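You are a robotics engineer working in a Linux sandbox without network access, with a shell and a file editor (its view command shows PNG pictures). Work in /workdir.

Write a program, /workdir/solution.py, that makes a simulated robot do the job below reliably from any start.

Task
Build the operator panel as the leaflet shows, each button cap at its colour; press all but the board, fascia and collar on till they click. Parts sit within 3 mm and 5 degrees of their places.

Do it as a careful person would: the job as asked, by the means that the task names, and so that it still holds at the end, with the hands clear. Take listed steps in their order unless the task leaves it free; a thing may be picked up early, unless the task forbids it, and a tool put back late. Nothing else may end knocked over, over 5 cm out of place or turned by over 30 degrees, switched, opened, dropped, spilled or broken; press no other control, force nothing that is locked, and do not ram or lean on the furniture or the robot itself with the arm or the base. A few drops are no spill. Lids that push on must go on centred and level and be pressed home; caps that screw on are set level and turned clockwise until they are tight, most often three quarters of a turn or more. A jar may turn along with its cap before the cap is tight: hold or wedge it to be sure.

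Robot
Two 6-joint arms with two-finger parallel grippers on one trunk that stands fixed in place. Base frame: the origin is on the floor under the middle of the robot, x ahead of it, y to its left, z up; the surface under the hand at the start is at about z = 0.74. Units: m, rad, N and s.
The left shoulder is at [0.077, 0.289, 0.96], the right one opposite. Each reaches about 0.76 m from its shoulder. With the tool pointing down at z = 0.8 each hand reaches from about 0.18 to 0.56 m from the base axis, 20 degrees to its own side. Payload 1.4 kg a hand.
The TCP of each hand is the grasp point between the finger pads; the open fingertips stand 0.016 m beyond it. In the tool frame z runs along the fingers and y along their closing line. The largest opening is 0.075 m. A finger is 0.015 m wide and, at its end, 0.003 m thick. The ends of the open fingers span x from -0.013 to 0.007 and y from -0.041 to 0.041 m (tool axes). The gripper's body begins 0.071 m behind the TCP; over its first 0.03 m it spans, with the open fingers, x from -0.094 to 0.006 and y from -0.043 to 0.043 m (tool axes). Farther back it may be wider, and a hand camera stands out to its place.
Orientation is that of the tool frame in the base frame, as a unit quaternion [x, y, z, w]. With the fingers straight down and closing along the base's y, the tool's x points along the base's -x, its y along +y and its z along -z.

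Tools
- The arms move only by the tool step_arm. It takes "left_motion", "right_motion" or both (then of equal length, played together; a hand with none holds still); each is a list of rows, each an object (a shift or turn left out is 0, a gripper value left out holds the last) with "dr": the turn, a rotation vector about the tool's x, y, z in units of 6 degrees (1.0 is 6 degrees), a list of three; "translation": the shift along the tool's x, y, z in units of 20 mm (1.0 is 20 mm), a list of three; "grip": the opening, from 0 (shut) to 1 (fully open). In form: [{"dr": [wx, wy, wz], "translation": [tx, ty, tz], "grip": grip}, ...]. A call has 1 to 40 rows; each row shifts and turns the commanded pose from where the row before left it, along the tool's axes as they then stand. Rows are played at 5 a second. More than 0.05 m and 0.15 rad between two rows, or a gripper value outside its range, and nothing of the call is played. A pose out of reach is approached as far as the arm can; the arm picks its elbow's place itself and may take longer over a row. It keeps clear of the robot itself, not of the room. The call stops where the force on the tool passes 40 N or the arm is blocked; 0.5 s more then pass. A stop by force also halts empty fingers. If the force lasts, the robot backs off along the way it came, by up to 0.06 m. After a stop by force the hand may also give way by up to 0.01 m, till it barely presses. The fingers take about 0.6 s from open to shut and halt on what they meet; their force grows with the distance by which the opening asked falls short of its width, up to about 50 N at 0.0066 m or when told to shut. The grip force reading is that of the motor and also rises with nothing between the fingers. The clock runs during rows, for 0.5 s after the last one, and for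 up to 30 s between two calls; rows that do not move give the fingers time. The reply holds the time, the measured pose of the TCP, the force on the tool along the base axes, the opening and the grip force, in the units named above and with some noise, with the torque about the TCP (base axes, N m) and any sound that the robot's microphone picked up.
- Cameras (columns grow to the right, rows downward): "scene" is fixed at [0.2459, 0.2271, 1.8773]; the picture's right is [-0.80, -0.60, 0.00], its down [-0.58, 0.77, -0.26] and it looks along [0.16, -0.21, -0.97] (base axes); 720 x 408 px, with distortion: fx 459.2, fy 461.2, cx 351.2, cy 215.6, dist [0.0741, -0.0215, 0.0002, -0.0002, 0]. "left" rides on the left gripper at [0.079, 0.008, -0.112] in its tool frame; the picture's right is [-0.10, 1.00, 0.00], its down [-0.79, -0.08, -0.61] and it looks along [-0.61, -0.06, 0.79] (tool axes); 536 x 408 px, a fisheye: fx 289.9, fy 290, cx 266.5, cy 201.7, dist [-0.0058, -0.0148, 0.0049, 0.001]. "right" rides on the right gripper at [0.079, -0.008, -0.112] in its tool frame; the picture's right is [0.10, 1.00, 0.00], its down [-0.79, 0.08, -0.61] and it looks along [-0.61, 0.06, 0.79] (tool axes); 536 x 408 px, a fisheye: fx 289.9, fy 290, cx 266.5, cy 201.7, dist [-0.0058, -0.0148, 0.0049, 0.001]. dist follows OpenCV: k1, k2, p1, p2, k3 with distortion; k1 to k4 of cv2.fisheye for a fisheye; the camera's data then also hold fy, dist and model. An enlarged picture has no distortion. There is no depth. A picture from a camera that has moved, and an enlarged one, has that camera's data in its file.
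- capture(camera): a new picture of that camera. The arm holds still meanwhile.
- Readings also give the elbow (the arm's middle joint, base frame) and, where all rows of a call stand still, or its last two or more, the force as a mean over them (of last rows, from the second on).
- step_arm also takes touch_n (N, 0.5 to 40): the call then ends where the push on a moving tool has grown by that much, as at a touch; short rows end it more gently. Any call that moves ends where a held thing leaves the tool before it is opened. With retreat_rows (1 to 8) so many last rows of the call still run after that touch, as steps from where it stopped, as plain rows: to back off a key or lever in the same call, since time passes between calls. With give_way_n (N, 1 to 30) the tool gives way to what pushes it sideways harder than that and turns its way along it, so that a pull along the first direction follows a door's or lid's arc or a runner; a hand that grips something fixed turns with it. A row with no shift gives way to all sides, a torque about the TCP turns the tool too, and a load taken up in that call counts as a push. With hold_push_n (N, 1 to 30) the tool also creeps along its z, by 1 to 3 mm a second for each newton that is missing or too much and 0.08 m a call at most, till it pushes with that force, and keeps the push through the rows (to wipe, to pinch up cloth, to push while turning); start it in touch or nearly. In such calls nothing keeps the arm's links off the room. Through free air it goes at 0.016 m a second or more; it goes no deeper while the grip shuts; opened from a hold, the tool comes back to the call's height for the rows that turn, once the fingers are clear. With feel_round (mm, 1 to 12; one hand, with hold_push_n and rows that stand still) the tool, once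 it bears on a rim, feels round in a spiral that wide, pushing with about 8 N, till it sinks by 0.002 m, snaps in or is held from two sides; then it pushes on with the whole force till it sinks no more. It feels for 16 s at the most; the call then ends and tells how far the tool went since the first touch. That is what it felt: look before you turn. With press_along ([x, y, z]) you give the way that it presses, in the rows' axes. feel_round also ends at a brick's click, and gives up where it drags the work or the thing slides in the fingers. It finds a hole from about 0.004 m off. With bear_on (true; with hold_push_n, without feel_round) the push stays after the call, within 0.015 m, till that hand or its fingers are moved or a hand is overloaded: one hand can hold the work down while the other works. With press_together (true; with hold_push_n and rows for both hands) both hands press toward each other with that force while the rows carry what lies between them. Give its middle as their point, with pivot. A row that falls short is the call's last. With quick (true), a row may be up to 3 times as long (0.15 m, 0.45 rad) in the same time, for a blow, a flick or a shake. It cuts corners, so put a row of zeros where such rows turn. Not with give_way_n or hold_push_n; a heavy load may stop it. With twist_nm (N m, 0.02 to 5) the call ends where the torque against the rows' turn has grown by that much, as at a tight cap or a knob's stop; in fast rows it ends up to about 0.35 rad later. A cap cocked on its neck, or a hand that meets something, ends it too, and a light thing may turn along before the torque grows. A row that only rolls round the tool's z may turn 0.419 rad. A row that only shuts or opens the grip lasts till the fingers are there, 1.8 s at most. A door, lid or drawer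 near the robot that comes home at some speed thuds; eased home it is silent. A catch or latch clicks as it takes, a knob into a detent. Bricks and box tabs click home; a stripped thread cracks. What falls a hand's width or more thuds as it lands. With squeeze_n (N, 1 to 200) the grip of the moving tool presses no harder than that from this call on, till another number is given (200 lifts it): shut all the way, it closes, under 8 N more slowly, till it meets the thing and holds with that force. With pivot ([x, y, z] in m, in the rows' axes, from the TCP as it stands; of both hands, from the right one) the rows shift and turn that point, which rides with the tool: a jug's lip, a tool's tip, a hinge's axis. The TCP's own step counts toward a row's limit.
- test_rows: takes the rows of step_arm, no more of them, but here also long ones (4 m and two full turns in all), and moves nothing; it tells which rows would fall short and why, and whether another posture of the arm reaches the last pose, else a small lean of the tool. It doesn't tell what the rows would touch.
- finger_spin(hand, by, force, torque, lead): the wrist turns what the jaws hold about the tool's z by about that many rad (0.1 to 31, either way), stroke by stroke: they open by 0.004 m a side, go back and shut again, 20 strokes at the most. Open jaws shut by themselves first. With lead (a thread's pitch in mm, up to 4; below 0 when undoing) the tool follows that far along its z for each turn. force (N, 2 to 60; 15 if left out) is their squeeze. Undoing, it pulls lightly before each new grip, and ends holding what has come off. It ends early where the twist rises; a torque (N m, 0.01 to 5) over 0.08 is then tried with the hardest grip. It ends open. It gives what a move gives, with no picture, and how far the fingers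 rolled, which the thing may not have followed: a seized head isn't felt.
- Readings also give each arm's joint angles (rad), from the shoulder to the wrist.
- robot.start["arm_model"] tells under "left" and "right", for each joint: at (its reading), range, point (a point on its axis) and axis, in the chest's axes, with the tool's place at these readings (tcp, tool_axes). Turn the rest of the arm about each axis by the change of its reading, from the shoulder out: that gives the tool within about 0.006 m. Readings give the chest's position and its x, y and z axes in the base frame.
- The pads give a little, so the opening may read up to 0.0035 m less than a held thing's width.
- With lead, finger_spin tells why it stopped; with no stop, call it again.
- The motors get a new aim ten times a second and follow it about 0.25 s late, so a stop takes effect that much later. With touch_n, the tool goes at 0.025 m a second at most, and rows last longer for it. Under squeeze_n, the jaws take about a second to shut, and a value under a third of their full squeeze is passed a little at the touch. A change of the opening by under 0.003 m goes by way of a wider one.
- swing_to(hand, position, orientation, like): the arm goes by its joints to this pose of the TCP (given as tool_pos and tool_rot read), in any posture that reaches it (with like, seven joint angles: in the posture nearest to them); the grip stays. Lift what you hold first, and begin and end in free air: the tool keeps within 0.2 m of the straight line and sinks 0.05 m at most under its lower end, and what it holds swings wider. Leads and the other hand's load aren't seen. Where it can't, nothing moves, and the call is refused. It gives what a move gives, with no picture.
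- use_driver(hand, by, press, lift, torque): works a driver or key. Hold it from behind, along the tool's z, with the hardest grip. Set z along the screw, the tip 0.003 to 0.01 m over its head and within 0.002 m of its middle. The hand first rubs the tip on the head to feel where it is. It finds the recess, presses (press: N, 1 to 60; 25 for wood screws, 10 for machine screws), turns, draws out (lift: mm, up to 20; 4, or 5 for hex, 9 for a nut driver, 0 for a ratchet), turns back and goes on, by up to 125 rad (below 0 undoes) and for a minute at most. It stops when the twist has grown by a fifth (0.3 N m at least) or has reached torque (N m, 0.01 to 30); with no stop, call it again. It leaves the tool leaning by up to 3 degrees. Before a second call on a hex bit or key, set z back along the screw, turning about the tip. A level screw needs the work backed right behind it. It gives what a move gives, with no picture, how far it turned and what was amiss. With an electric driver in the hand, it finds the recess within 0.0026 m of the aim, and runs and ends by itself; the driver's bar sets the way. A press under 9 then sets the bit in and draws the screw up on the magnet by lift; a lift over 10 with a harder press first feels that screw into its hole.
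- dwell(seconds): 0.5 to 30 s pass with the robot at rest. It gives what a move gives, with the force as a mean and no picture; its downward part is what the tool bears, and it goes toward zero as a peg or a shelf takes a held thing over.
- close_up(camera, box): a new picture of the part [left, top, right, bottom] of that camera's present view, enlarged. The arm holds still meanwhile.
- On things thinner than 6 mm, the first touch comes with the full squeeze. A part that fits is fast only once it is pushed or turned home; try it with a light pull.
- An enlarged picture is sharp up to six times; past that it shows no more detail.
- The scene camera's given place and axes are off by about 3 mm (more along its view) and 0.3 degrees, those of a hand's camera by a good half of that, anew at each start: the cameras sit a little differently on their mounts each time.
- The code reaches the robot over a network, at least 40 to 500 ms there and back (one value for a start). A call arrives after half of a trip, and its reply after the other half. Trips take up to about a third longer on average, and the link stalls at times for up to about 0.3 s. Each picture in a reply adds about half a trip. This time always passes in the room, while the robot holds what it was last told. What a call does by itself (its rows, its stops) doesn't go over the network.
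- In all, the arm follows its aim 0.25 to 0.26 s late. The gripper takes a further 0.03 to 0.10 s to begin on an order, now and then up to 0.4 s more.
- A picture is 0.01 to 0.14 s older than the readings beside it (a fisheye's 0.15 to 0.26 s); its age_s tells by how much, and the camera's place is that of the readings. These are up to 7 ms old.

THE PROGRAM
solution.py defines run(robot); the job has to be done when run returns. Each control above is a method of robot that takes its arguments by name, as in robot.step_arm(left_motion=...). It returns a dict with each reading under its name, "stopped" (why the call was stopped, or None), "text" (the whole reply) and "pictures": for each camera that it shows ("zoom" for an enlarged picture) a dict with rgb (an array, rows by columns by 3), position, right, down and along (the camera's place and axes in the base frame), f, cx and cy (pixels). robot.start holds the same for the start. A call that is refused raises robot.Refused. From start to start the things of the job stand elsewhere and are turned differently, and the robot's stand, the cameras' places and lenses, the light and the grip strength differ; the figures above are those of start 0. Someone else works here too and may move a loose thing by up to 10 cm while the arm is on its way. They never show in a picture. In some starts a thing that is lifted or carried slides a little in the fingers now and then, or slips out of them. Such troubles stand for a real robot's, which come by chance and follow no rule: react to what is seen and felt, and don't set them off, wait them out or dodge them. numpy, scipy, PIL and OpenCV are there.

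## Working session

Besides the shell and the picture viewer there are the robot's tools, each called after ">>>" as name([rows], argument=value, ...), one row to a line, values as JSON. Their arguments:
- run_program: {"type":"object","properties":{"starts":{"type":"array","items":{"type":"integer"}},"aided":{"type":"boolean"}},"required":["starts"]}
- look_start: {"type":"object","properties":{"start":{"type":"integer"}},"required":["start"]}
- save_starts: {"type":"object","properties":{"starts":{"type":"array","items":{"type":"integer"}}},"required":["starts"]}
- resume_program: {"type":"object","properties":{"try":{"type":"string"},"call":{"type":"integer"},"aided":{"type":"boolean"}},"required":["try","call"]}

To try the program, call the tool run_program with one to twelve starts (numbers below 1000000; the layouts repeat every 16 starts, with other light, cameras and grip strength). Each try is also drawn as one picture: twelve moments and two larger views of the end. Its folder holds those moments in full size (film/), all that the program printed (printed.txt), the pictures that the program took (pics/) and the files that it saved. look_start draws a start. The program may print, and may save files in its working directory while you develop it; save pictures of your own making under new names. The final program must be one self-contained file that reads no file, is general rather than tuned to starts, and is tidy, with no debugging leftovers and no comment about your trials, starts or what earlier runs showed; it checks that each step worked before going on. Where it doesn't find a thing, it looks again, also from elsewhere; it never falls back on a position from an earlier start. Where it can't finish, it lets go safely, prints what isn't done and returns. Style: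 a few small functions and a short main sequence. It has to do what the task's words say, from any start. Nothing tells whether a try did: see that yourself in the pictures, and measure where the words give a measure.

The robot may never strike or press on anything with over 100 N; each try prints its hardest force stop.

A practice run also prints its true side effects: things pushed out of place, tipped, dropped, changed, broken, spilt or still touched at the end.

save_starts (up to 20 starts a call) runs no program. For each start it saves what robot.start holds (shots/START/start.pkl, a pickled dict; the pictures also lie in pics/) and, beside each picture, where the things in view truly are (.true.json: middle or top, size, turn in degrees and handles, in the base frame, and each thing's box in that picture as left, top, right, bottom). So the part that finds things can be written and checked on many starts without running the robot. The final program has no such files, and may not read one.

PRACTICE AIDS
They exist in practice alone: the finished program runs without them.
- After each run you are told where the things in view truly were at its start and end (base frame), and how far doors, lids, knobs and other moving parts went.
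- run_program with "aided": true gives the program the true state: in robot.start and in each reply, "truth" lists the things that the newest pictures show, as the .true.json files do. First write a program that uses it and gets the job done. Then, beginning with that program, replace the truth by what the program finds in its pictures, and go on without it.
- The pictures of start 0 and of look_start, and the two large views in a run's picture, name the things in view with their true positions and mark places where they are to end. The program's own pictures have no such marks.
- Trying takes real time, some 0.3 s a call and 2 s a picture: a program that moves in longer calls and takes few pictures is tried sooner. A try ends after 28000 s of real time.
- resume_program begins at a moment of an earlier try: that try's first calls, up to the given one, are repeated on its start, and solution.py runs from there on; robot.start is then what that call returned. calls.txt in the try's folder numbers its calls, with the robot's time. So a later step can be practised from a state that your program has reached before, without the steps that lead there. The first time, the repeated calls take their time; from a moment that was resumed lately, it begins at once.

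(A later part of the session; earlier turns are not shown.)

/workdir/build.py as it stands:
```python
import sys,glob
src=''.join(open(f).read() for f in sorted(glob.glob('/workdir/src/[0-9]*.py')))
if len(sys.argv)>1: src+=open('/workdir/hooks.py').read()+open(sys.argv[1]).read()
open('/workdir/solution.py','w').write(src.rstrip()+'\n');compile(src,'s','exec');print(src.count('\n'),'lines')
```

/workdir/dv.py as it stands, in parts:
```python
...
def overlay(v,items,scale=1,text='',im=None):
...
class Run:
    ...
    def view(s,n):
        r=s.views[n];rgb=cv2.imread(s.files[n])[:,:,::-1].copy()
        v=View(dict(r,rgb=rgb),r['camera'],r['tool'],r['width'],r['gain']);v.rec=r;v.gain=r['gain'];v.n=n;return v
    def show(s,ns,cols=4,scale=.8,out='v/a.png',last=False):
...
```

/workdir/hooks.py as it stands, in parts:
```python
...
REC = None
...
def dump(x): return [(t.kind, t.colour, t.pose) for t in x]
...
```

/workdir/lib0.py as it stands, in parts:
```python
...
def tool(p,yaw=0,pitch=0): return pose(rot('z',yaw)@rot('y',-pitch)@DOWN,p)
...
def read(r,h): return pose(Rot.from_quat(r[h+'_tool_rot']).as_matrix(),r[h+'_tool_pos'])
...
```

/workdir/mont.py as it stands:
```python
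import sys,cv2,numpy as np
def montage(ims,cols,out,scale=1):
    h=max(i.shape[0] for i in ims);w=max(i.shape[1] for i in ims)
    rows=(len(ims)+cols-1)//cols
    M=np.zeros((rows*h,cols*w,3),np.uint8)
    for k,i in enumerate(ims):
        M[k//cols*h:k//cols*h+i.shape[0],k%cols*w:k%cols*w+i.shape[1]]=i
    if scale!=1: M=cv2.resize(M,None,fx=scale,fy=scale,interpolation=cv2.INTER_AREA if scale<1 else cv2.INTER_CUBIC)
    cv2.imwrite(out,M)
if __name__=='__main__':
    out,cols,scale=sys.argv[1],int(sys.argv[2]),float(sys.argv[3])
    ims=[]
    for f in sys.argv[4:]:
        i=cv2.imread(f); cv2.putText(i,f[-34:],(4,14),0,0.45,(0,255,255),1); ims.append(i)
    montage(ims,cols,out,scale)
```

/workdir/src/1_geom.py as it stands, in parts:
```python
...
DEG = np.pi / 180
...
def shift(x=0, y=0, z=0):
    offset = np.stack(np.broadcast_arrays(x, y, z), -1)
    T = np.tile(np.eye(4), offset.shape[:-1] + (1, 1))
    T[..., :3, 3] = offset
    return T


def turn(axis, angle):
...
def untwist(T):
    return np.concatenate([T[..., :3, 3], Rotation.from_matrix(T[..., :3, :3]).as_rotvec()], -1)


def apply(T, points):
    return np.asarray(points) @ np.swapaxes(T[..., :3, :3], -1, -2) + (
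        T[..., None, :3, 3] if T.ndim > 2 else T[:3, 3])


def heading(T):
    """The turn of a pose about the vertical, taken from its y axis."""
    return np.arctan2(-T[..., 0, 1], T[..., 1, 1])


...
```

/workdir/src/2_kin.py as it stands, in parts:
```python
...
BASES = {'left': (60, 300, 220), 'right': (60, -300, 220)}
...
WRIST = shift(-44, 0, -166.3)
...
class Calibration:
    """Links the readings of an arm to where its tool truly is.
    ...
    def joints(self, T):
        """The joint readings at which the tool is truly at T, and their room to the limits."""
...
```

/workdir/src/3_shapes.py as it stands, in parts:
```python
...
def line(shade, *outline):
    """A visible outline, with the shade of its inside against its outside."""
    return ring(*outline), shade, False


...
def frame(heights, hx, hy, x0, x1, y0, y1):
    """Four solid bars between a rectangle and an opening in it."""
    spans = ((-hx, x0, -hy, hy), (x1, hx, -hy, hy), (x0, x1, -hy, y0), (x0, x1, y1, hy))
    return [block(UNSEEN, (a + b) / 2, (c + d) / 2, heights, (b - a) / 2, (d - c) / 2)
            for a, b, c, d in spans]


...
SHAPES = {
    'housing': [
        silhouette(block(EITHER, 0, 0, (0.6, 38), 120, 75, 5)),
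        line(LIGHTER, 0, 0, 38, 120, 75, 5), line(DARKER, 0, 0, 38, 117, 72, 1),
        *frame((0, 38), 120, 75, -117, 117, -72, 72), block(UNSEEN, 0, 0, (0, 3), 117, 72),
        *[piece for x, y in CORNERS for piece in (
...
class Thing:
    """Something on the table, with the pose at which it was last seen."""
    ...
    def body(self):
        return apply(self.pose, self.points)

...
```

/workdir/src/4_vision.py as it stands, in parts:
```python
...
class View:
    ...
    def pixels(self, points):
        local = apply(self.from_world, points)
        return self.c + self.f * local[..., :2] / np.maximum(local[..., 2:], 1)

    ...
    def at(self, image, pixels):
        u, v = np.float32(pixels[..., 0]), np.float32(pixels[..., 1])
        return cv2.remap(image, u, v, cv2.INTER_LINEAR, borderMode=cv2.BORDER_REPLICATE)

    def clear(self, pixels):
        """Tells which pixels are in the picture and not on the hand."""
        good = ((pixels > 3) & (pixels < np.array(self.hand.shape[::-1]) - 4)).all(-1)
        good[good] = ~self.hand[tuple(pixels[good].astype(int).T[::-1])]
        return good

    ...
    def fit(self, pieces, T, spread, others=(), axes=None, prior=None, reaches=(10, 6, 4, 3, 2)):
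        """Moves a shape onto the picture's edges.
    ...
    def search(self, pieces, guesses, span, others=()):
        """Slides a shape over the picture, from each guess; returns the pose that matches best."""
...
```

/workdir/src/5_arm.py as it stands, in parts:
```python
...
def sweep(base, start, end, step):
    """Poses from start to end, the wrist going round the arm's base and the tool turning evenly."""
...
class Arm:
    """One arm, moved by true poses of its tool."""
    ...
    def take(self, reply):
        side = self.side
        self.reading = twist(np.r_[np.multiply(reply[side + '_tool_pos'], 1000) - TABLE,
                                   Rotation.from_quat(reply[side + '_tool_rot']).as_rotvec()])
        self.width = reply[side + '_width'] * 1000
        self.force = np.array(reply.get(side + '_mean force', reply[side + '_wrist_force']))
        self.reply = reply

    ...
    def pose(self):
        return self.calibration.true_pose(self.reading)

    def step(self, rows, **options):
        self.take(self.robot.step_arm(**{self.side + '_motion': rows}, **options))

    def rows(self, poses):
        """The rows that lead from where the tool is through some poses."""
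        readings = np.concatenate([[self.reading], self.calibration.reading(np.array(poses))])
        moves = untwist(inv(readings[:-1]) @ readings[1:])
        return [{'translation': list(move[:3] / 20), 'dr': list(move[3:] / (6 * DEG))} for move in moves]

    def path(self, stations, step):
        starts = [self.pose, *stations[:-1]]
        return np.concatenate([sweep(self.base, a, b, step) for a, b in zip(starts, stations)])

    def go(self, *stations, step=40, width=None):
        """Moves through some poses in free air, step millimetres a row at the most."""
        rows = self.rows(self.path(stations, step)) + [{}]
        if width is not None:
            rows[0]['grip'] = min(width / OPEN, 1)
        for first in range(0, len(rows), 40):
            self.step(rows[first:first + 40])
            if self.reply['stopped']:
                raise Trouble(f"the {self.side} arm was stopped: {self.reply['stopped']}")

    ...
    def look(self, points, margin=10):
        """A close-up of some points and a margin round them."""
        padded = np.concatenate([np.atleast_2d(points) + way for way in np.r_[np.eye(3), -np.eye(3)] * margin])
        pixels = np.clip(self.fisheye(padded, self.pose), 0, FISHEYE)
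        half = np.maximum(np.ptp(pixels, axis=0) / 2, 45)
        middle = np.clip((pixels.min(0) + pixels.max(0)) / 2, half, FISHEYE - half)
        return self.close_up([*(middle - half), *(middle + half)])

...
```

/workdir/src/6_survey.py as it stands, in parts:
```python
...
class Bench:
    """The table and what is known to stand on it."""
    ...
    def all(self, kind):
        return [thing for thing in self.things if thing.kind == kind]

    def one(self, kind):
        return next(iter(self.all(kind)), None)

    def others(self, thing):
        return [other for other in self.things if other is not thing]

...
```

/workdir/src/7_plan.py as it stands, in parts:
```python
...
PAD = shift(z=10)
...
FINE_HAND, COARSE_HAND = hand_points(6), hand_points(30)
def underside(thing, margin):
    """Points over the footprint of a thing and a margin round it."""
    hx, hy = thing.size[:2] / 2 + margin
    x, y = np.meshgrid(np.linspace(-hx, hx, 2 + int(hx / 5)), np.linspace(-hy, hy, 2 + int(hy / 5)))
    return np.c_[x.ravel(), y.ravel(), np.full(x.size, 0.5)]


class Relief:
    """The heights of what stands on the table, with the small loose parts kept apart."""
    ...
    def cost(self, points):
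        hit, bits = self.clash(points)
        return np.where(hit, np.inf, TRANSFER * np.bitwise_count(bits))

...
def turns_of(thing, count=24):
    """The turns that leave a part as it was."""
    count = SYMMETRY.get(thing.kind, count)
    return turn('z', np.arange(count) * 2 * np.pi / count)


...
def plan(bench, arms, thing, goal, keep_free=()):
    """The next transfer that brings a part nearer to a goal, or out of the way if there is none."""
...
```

```bash
cd /workdir && cat > t8.py <<'E'
from dv import *
ns=[]
for name in sys.argv[1:]:
    r=Run(name);W=[t for t in r.d['things'] if t[0]=='window']
    print(name,[t[2][:2,3].round() for t in W])
    for f in r.fits:
        if f['kind']=='window' and any(norm(f['T'][:2,3]-t[2][:2,3])<.01 for t in W): print(f['n'],f['q'],f['T'][:3,3]);ns.append((r,f['n']))
ims=[]
for r,n in ns:
    v=r.view(n);f=[f for f in r.fits if f['n']==n and f['kind']=='window'][0]
    ims.append(overlay(v,[(SHAPES['window'],f['T'])],text='%d %.2f'%(n,f['q'])))
montage(ims,4,'v/a.png',.6)
E
python t8.py 011_start1 011_start0 2>&1 | cut -c1-300
```

```text
011_start1 [array([727., -32.]), array([215., 343.])]
46 0.6486486486486487 [727.19 -31.58   0.03]
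53 1.0 [215.42 343.45  -1.34]
011_start0 [array([726., -78.]), array([486., 475.])]
39 0.6883116883116883 [725.7  -77.66   0.02]
46 1.0 [485.65 475.45  -0.98]
```

View /workdir/v/a.png

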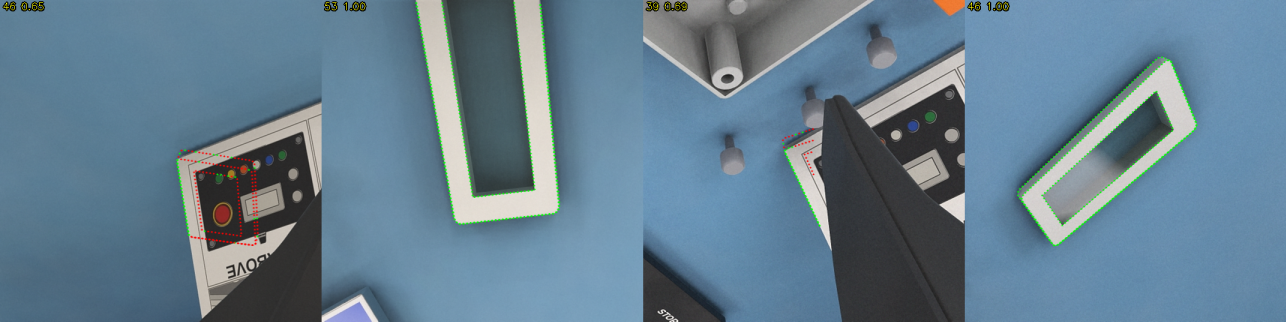

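```bash
cd /workdir && cat >> hooks.py <<'E'
import io, base64, zlib
def plain(arms, bench, **extra):
    return pickle.dumps(dict(arms=[dict({k: v for k, v in a.__dict__.items() if k not in ('robot', 'calibration', 'picture', 'reply')}, picture={k: v for k, v in a.picture.items() if k != 'rgb'}, terms=a.calibration.terms, sights=a.calibration.sights) for a in arms],
        things=[{k: v for k, v in t.__dict__.items() if k not in ('pieces', 'solids', 'points', 'boxes', 'size', 'middle')} for t in bench.things], bench={k: v for k, v in bench.__dict__.items() if k != 'things'}, extra=extra))
def snap(arms, bench, label='', **extra):
    REC.more.setdefault('snaps', {})[REC.n] = plain(arms, bench, **extra); print('@%d %s' % (REC.n, label))
def unplain(R, data):
    d = pickle.loads(data); arms = []
    for s in d['arms']:
        a = Arm.__new__(Arm); a.calibration = Calibration(s['side']); a.calibration.terms = s.pop('terms'); a.calibration.sights = s.pop('sights'); a.__dict__.update(s); a.robot = R; arms.append(a)
    things = []
    for s in d['things']:
        t = Thing(s['kind'], s['pose'], s['colour']); t.__dict__.update(s); things.append(t)
    bench = Bench(things[0]); bench.__dict__.update(d['bench']); bench.things = things
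    return arms, bench, d['extra']
def restore(R, run, n):
    R.n = n
    return unplain(R, pickle.load(open('/workdir/runs/%s/rec.pkl' % run, 'rb'))['snaps'][n])
def tw(T): return untwist(T) * [1, 1, 1, 57.3, 57.3, 57.3]
def said(reply): return ' | '.join(l for l in reply['text'].split('\n') if not l.startswith(('left_', 'right_', 'chest', 't:', 'left joints', 'right joints')))
E
cat > mksnap.py <<'E'
from dv import *
exec(open('hooks.py').read().split('import io, base64')[1].split('\n',1)[1])
for name in sys.argv[1:]:
    r=Run(name);d=r.d
    class R: start=d['start']
    arms=[Arm(R,h) for h in BASES]
    for a in arms: a.calibration.terms=d['terms'][a.side];a.calibration.sights=d['sights'][a.side];a.mount=d['mount'][a.side];a.gain=d['gain'][a.side];a.take(r.calls[-1][3])
    T=[Thing(k,p,c) for k,c,p in d['things'] if not(k=='window' and p[0,3]>700)];B=Bench(T[0]);B.things=T;B.edge=d['edge']
    d['snaps']={len(r.calls):plain(arms,B)};pickle.dump(d,open(r.dir+'/rec.pkl','wb'));print(name,len(r.calls),len(T),B.one('leaflet').pose[:2,3],heading(B.one('leaflet').pose)/DEG,T[0].pose[:2,3])
E
python mksnap.py 011_start1 011_start0; tail -3 runs/011_start1/calls.txt | cut -c1-200
python - <<'E'
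import re
p='/workdir/src/5_arm.py';s=open(p).read()
s=s.replace("rows = self.rows(self.path(stations, step)) + [{}]","rows = self.rows(self.path(stations, step)) + [{}] * (2 + (step > 15))")
open(p,'w').write(s)
E
cat > src/8_skills.py <<'E'


# ---------------------------------------------------------------- moving among the things

SAFE = 92


def outside(arm, held):
    """Points on the hand and on what it holds, in the tool's frame."""
    points, spread = FINE_HAND
    load = [apply(inv(held.tool), np.r_[underside(held.thing, 0), held.thing.points[::9]])] if held else []
    return np.vstack([points[::3] + spread[::3] * arm.width, *load])


def is_free(arm, relief, poses, points):
    """Tells whether the tool can be at all of some poses."""
    return (arm.calibration.joints(poses)[1] > 0).all() and relief.cost(apply(poses, points)).max() == 0


def raised(arm, relief, pose, points):
    """A pose near another in which hand and load pass over everything but the leaflet."""
    back, lean = np.mgrid[0:200:20, -20:21:10].reshape(2, -1)
    x, y = (inv(arm.base) @ pose @ WRIST)[:2, 3]
    axes = shift(*pose[:3, 3]) @ turn('z', np.arctan2(y, x))
    poses = axes @ shift(-back) @ turn('y', -lean * DEG) @ inv(axes) @ pose
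    poses = shift(z=np.maximum(SAFE - apply(poses, points)[..., 2].min(1), 0)) @ poses
    room = arm.calibration.joints(poses)[1]
    for k in np.argsort(back + 3 * abs(lean) + 1000 * np.maximum(0.1 - room, 0))[:12]:
        if is_free(arm, relief, sweep(arm.base, pose, poses[k], 15), points):
            return poses[k]
    return poses[room.argmax()]


def travel(arm, bench, target, held=None, width=None):
    """Moves up, over and down to a pose in free air."""
    relief = Relief(bench, bench.others(held and held.thing))
    points = outside(arm, held)
    stations = [raised(arm, relief, pose, points) for pose in (arm.pose, target)]
    for _ in range(4):
        if is_free(arm, relief, sweep(arm.base, *stations[len(stations) // 2 - 1:][:2], 20), points):
            break
        middle = len(stations) // 2
        stations[middle:middle] = [drawn_back(arm, pose) for pose in stations[middle - 1:middle + 1]]
    arm.go(*stations, target, step=25 if held else 35, width=width)


def drawn_back(arm, pose):
    way = (arm.base - pose @ WRIST)[:2, 3]
    return shift(*way / norm(way) * 45, 15) @ pose


class Hold:
    """A part in the hand; tool is the tool's pose in the part's frame."""

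    def __init__(self, thing, tool):
        self.thing, self.tool = thing, tool
E
cat > x/e3.py <<'E'
def err(arm,T): 
    return np.r_[(arm.pose-T)[:3,3],tw(inv(T)@arm.pose)[3:]]
def settle(arm,T,tol=.5,n=3,step=10):
    for i in range(n):
        arm.go(T,step=step);e=err(arm,T);print('   go',e,arm.force)
        if norm(e[:2])<tol and abs(e[2])<1.5:break
def relook(arm,bench,thing):
    v=arm.look(thing.body(),12);T,q,_=v.fit(thing.pieces,v.search(thing.pieces,[thing.pose],8,bench.others(thing)),np.array([10,10,1,.004,.004,.1]),bench.others(thing),prior=thing.pose)
    print('  relook',v.n,thing,'%.2f'%q,tw(inv(thing.pose)@T));thing.pose=T
def pick(arm,bench,thing,g):
    T=min((thing.pose@t@g.tool for t in turns_of(thing)),key=lambda T:0)
    up=thing.size[2]+12-apply(g.tool,[0,0,16])[2]
    travel(arm,bench,shift(z=up+15)@T,width=g.opening);relook(arm,bench,thing)
    settle(arm,shift(z=up-8)@thing.pose@g.tool);relook(arm,bench,thing)
    settle(arm,thing.pose@g.tool,.8)
    arm.step([{'grip':0},{},{}]);print('  shut',arm.width,arm.reply[arm.side+'_grasp_force'],err(arm,thing.pose@g.tool),arm.force,said(arm.reply))
    relook(arm,bench,thing);h=Hold(thing,inv(thing.pose)@arm.pose)
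    arm.go(shift(z=45)@arm.pose,step=10);measure(arm,bench,h);return h
def measure(arm,bench,h):
    t=h.thing;v=arm.look(apply(arm.pose@inv(h.tool),t.points),8)
    T,q,c=v.fit(t.pieces,v.tool@inv(h.tool),np.array([1.5,1,1.5,.02,.06,.02]),axes=v.tool@PAD)
    print('  held',v.n,'%.2f'%q,tw(inv(PAD)@inv(v.tool)@T@h.tool@PAD),arm.width);h.tool=inv(T)@v.tool;return v
def experiment(R):
    arms,bench,_=restore(R,'011_start1',100)
    H=bench.one('housing');b=bench.one('board');goal=H.pose@shift(z=9.6)
    st=plan(bench,arms,b,goal);a=st.arm;print(a.side,st.final,st.blockers,tw(st.grasp.tool),st.grasp.width)
    h=pick(a,bench,b,st.grasp)
    travel(a,bench,shift(z=55)@goal@h.tool,h);v=measure(a,bench,h)
    b.pose=a.pose@inv(h.tool);v=a.look(H.body(),10);T,q,_=v.fit(H.pieces,H.pose,np.array([2,2,2,.01,.01,.01]),[b]);print('housing',v.n,q,tw(inv(H.pose)@T))
    goal=T@shift(z=9.6)
    settle(a,shift(z=34)@goal@h.tool);settle(a,shift(z=14)@goal@h.tool)
    snap(arms,bench,'over',tool=h.tool,goal=goal)
    v=measure(a,bench,h)
    dn=a.pose[:3,:3].T@[0,0,-1]
    a.step([{'translation':list(dn*2/20)}]*10,touch_n=4);print('touch',err(a,goal@h.tool),a.force,said(a.reply))
    v=measure(a,bench,h)
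    a.step([{}]*5,hold_push_n=8,feel_round=4,press_along=list(dn));print('feel',err(a,goal@h.tool),a.force,said(a.reply))
    v=measure(a,bench,h)
    a.step([{'grip':st.grasp.opening/75},{},{},{}]);print('open',err(a,goal@h.tool),a.force,said(a.reply))
    a.go(shift(z=70)@a.pose,step=10)
    b.pose=goal;v=a.look(H.body(),10);T,q,_=v.fit(b.pieces,goal,np.array([3,3,5,.05,.05,.03]),[H]);T2,q2,_=v.fit(H.pieces,H.pose,np.array([2,2,2,.01,.01,.01]),[b]);print(v.n,q,q2,tw(inv(T2)@T))
    b.loose=False;snap(arms,bench,'board in')
E
python build.py x/e3.py
```

```text
011_start1 100 23 [638.9  171.39] -77.00549607964409 [406.64 138.91]
011_start0 98 23 [696.43 136.87] -91.68535097837724 [519.84  46.67]
98 122.9 s step_arm
99 123.1 s close_up
100 126.8 s step_arm
1201 lines
```

>>> resume_program(try="011_start1", call=100)

```text
start 1: the program ran to its end; ended at 181 s after 26 calls; force stops 0; side effects: none; picture: runs/012_start1/film.png
truly, at the start (base frame, m): green circuit board middle [0.522, 0.46, 0.767], turned -92.0 degrees; black fascia middle [0.473, -0.214, 0.747], turned -89.0 degrees; yellow collar middle [0.246, -0.122, 0.744], turned 31.0 degrees; orange relay middle [0.422, 0.5, 0.749], turned -80.0 degrees; orange relay middle [0.558, 0.231, 0.749], turned -174.0 degrees; blue screen middle [0.363, 0.333, 0.747], turned -137.0 degrees; grey push rivet middle [0.209, 0.51, 0.753], turned 63.0 degrees; grey push rivet middle [0.305, 0.05, 0.753], turned -36.0 degrees; grey push rivet middle [0.295, 0.28, 0.753], turned 141.0 degrees; grey push rivet middle [0.22, -0.046, 0.753], turned 40.0 degrees; white glass window middle [0.234, 0.363, 0.747], turned 23.0 degrees; green button cap middle [0.345, -0.123, 0.748], turned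 -157.0 degrees; blue button cap middle [0.268, -0.301, 0.748], turned 11.0 degrees; white button cap middle [0.224, 0.011, 0.748], turned 4.0 degrees; orange button cap middle [0.304, -0.106, 0.748], turned 117.0 degrees; yellow button cap middle [0.347, -0.307, 0.748], turned 36.0 degrees
truly, at the end (base frame, m): green circuit board middle [0.415, 0.15, 0.779], turned -90.0 degrees; black fascia middle [0.473, -0.214, 0.747], turned -89.0 degrees; yellow collar middle [0.246, -0.122, 0.744], turned 31.0 degrees; orange relay middle [0.422, 0.5, 0.749], turned -80.0 degrees; orange relay middle [0.558, 0.231, 0.749], turned -174.0 degrees; blue screen middle [0.363, 0.333, 0.747], turned -137.0 degrees; grey push rivet middle [0.209, 0.51, 0.753], turned 63.0 degrees; grey push rivet middle [0.305, 0.05, 0.753], turned -36.0 degrees; grey push rivet middle [0.295, 0.28, 0.753], turned 141.0 degrees; grey push rivet middle [0.22, -0.046, 0.753], turned 40.0 degrees; white glass window middle [0.234, 0.363, 0.747], turned 23.0 degrees; green button cap middle [0.345, -0.123, 0.748], turned -157.0 degrees; blue button cap middle [0.268, -0.301, 0.748], turned 11.0 degrees; white button cap middle [0.224, 0.011, 0.748], turned 4.0 degrees; orange button cap middle [0.304, -0.106, 0.748], turned 117.0 degrees; yellow button cap middle [0.347, -0.307, 0.748], turned 36.0 degrees
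left True [] [ -56.    -48.74   43.71 -122.06  122.06   10.68] 34.0
  relook 102 board 0.94 [-0.05  0.13 -1.26 -0.01  0.01  0.05]
   go [ 0.49 -0.02  0.99 -0.17 -0.04 -0.04] [-0.4  -0.12  0.5 ]
  relook 104 board 0.93 [ 0.32  0.26 -0.32 -0.02 -0.03 -0.03]
   go [-0.24 -0.58 -0.45  0.28  0.25  0.14] [-0.15 -0.13  0.58]
  shut 33.0 51.9 [ 0.22  0.23 -0.75  0.17  0.26  0.15] [0.12 0.33 1.5 ] 
  relook 107 board 0.94 [-0.25  1.18 -0.03 -0.02 -0.03  0.26]
  held 109 0.93 [-0.08  0.03  0.05  0.08  0.12  0.04] 33.0
  held 111 0.94 [-0.03 -0.   -0.09 -0.05  0.09 -0.01] 33.0
housing 112 0.979746835443038 [ 0.88  0.44  0.52  0.06 -0.12 -0.03]
   go [-0.3   1.76  0.69 -0.51 -0.21  0.11] [-0.33 -0.06 -0.66]
   go [-0.22  0.56 -1.36 -0.07  0.12 -0.27] [-0.2  -0.03 -1.37]
   go [-0.22  0.56 -1.27 -0.07  0.12 -0.27] [-0.43  0.37 -1.44]
   go [ 0.44 -0.87  2.74 -0.04 -0.02  0.07] [-0.38  0.11 -0.92]
   go [ 0.48 -0.68  0.06 -0.04 -0.02  0.07] [-0.08  0.16 -0.97]
   go [ 0.16 -0.   -0.72 -0.15 -0.02  0.08] [ 0.53 -0.2  -1.44]
@118 over
  held 119 0.83 [ 0.09  0.06  0.05  0.03 -0.02  0.02] 33.0
touch [ 0.34 -0.58  1.38  0.02 -0.06  0.31] [-0.8  0.  -0.6] stopped in row 9 (left hand): the force on the tool changed by as much as was asked; the commanded pose now lies on the row's line, as far along as the tool got
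  held 121 0.74 [ 0.03  0.01 -0.02  0.    0.05 -0.02] 33.0
feel [ 0.97  0.83  0.69  0.01  0.8  -0.04] [-1.14  0.25  7.51] the left tool went since the first touch: [0.0004, 0.0, -0.0001]
  held 123 0.78 [-0.15  0.01 -0.14 -0.08 -1.2  -0.15] 33.0
open [ 6.51 -0.43  0.74  0.35 -1.77 -0.24] [-0.22 -0.22  2.17] 
126 0.9097744360902256 0.9925925925925926 [ 0.19  0.12 10.34 -0.22  0.07 -0.01]
@126 board in
calls 126 real 70 wait 68
```

```bash
cd /workdir && cat > sh.py <<'E'
from dv import *
r=Run(sys.argv[1]);ns=list(map(int,sys.argv[2].split(','))) if len(sys.argv)>2 else list(r.views)
r.show(ns,cols=int(sys.argv[3]) if len(sys.argv)>3 else 3,scale=float(sys.argv[4]) if len(sys.argv)>4 else .9)
E
python sh.py 012_start1 104,112,119,121,123,126; ls runs/012_start1/pics | wc -l
```

```text
20
```

View /workdir/v/a.png

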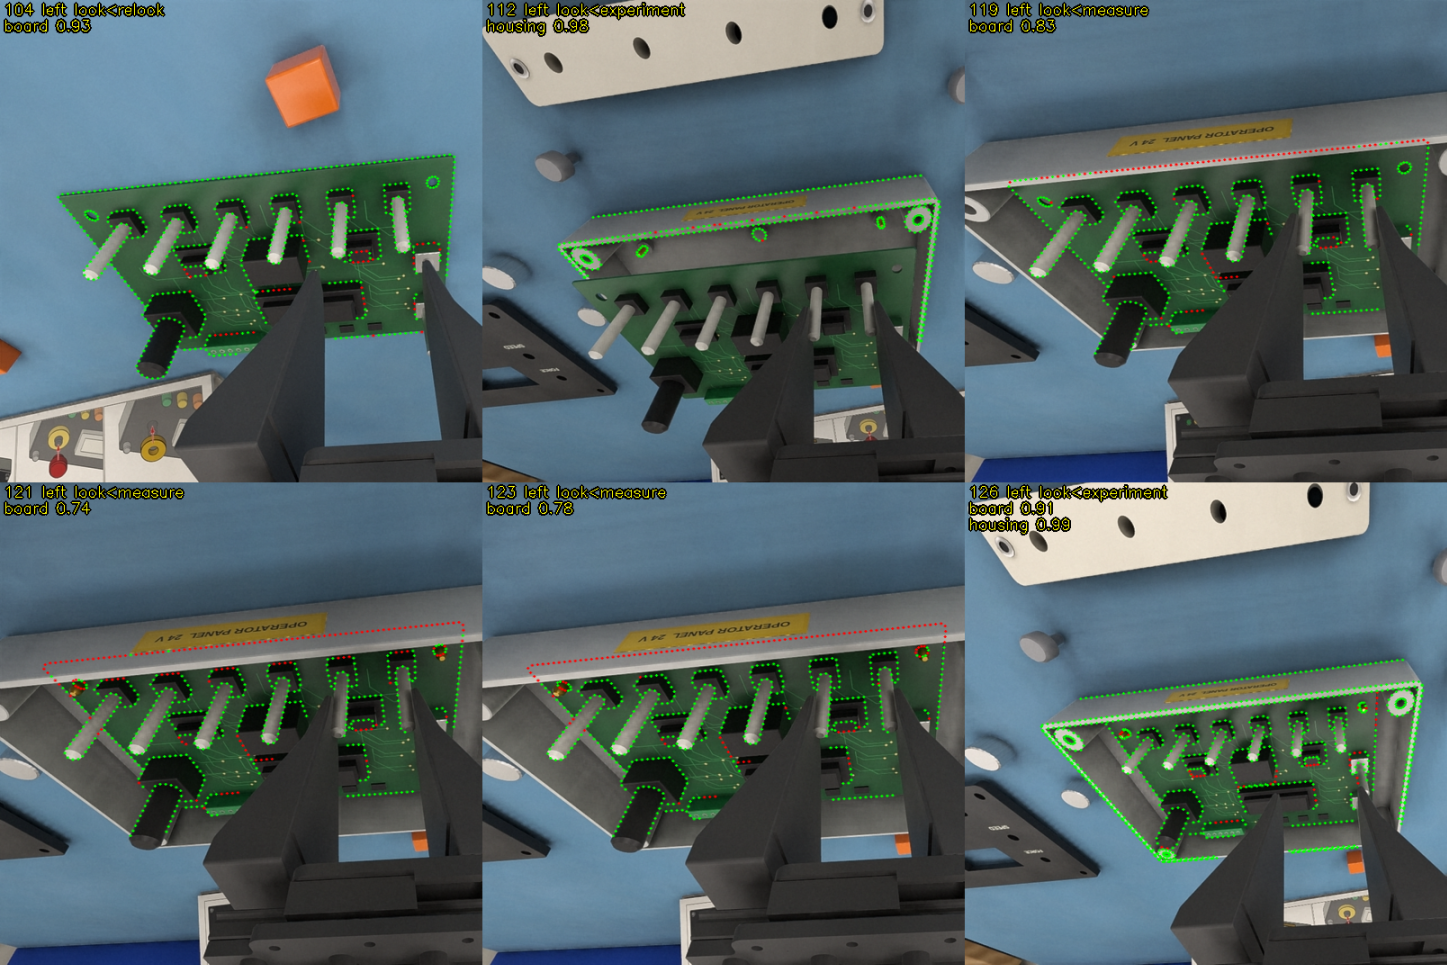

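```bash
cd /workdir && head -3 runs/012_start1/calls.txt; tail -2 runs/012_start1/calls.txt; cat > t9.py <<'E'
from dv import *
from collections import defaultdict
for name in ['010_start3','010_start7','010_start13','011_start1','011_start0']:
    r=Run(name);Z=defaultdict(list)
    for f in r.fits:
        if f['q']>.85 and f['kind'] not in(None,'housing'): Z[f['kind']].append(f['T'][2,3])
    print(name,{k:round(np.median(v),1) for k,v in Z.items()})
    for f in r.fits:
        if f['kind']=='leaflet': print('   L',f['n'],'%.2f'%f['q'],f['T'][:3,3].round(),'%.0f'%(heading(f['T'])/DEG))
E
python t9.py | sed 's/np.float64//g'; python sh.py 011_start1 $(python - <<'E'
from dv import *
r=Run('011_start1');print(','.join(str(n) for n,v in r.views.items() if v['caller'].startswith('scan'))) 
E
) 4 0.7
```

```text
1 3.9 s step_arm
2 6.2 s step_arm
3 6.4 s close_up
125 180.4 s step_arm
126 180.6 s close_up
010_start3 {}
010_start7 {}
010_start13 {}
011_start1 {'rack': (-0.7), 'leaflet': (0.0), 'fascia': (-1.7), 'rivet': (-0.2), 'collar': (-0.3), 'relay': (-0.7), 'cap': (-0.2), 'knob': (0.1), 'board': (-1.8), 'window': (-1.3)}
   L 25 1.00 [646. 149.   0.] -77
   L 42 1.00 [639. 171.   0.] -77
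011_start0 {'rack': (-1.8), 'leaflet': (0.3), 'fascia': (-2.8), 'collar': (-0.6), 'relay': (-1.0), 'cap': (-0.1), 'knob': (-0.1), 'rivet': (0.1), 'board': (-0.9), 'window': (-1.0)}
   L 27 1.00 [698. 161.   0.] -91
   L 44 0.97 [696. 137.   0.] -92
```

View /workdir/v/a.png

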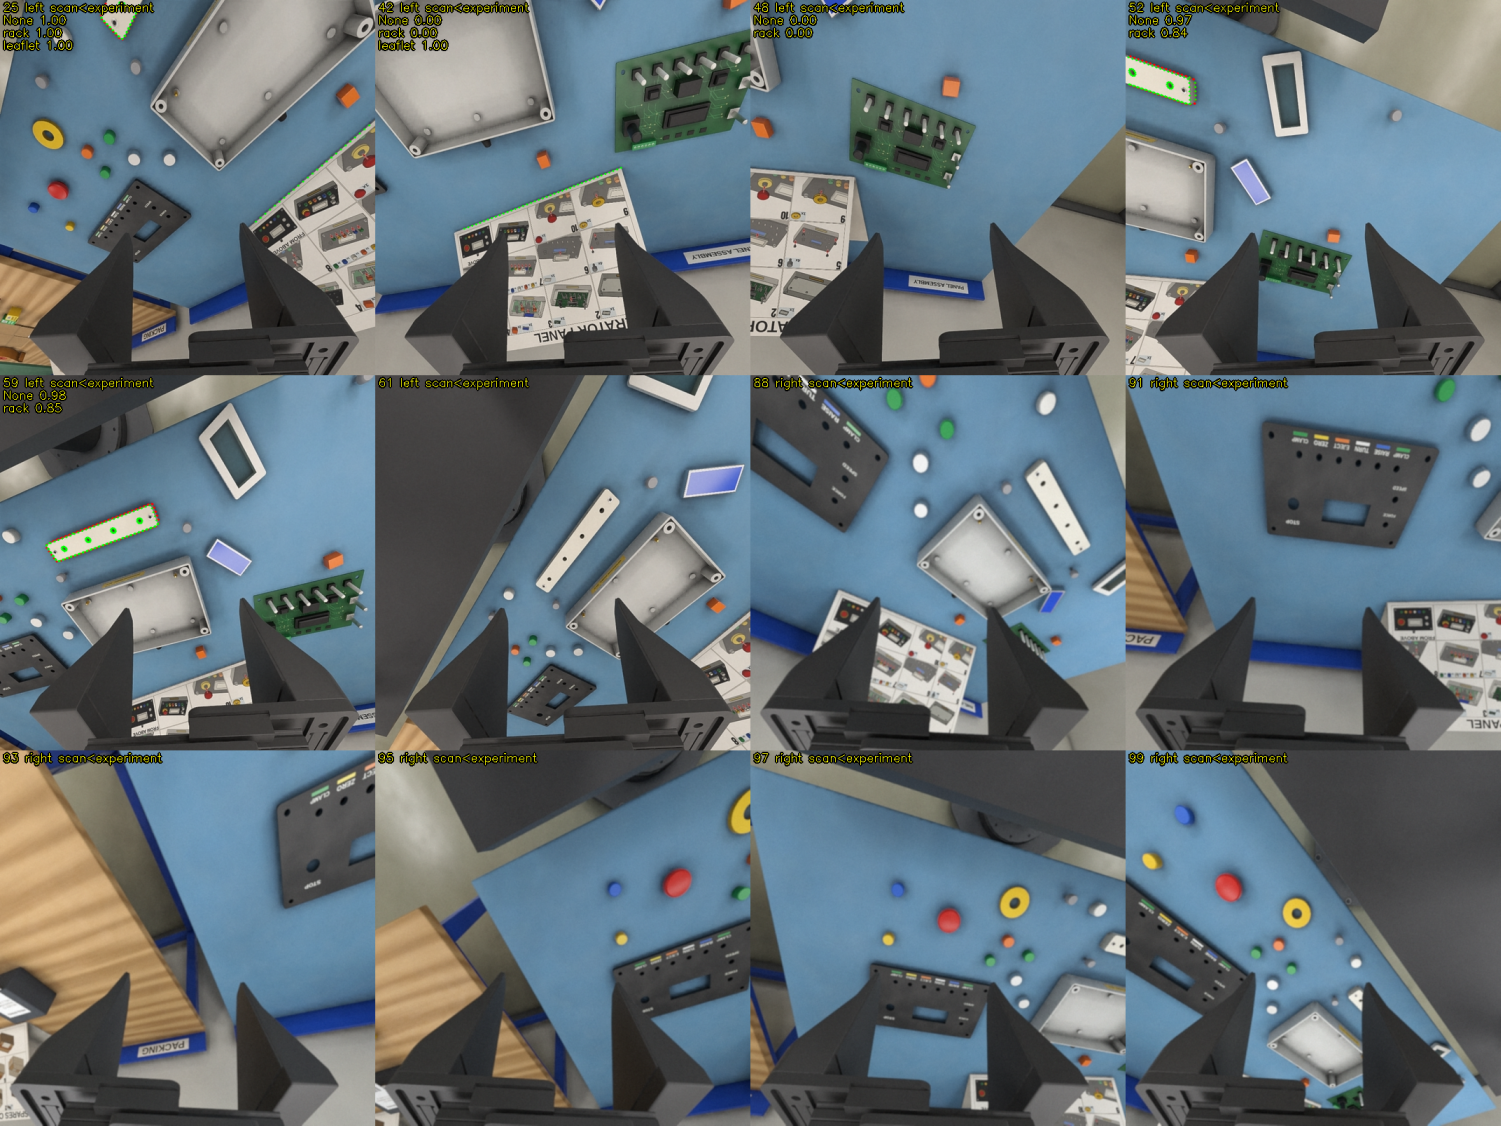

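```bash
cd /workdir && cat > t10.py <<'E'
from dv import *
ims=[]
for name in ['011_start1','011_start0']:
  r=Run(name);H=r.d['things'][0][2]
  for n,rec in r.views.items():
    e=apply(inv(H),rec['camera'][:3,3])
    if e[1]>-40 and len(ims)<8 and n>8:
        v=r.view(n);x,y=np.meshgrid(np.arange(-130,130,.5),np.arange(125,55,-.5))
        px=v.pixels(apply(H,np.c_[x.ravel(),y.ravel(),0*x.ravel()+20])).reshape(*x.shape,2)
        if v.clear(px.reshape(-1,2)).mean()<.7: continue
        im=v.at(v.rgb,px)[:,:,::-1].copy()
        for X in range(-120,121,20): cv2.line(im,((X+130)*2,0),((X+130)*2,8),(0,0,255))
        for Y in range(60,125,10): cv2.line(im,(0,(125-Y)*2),(8,(125-Y)*2),(0,0,255))
        cv2.putText(im,str(e.round()),(150,25),0,.45,(0,255,255));ims.append(im)
montage(ims,2,'v/a.png',1.3);print(len(ims))
E
python t10.py
```

```text
2
```

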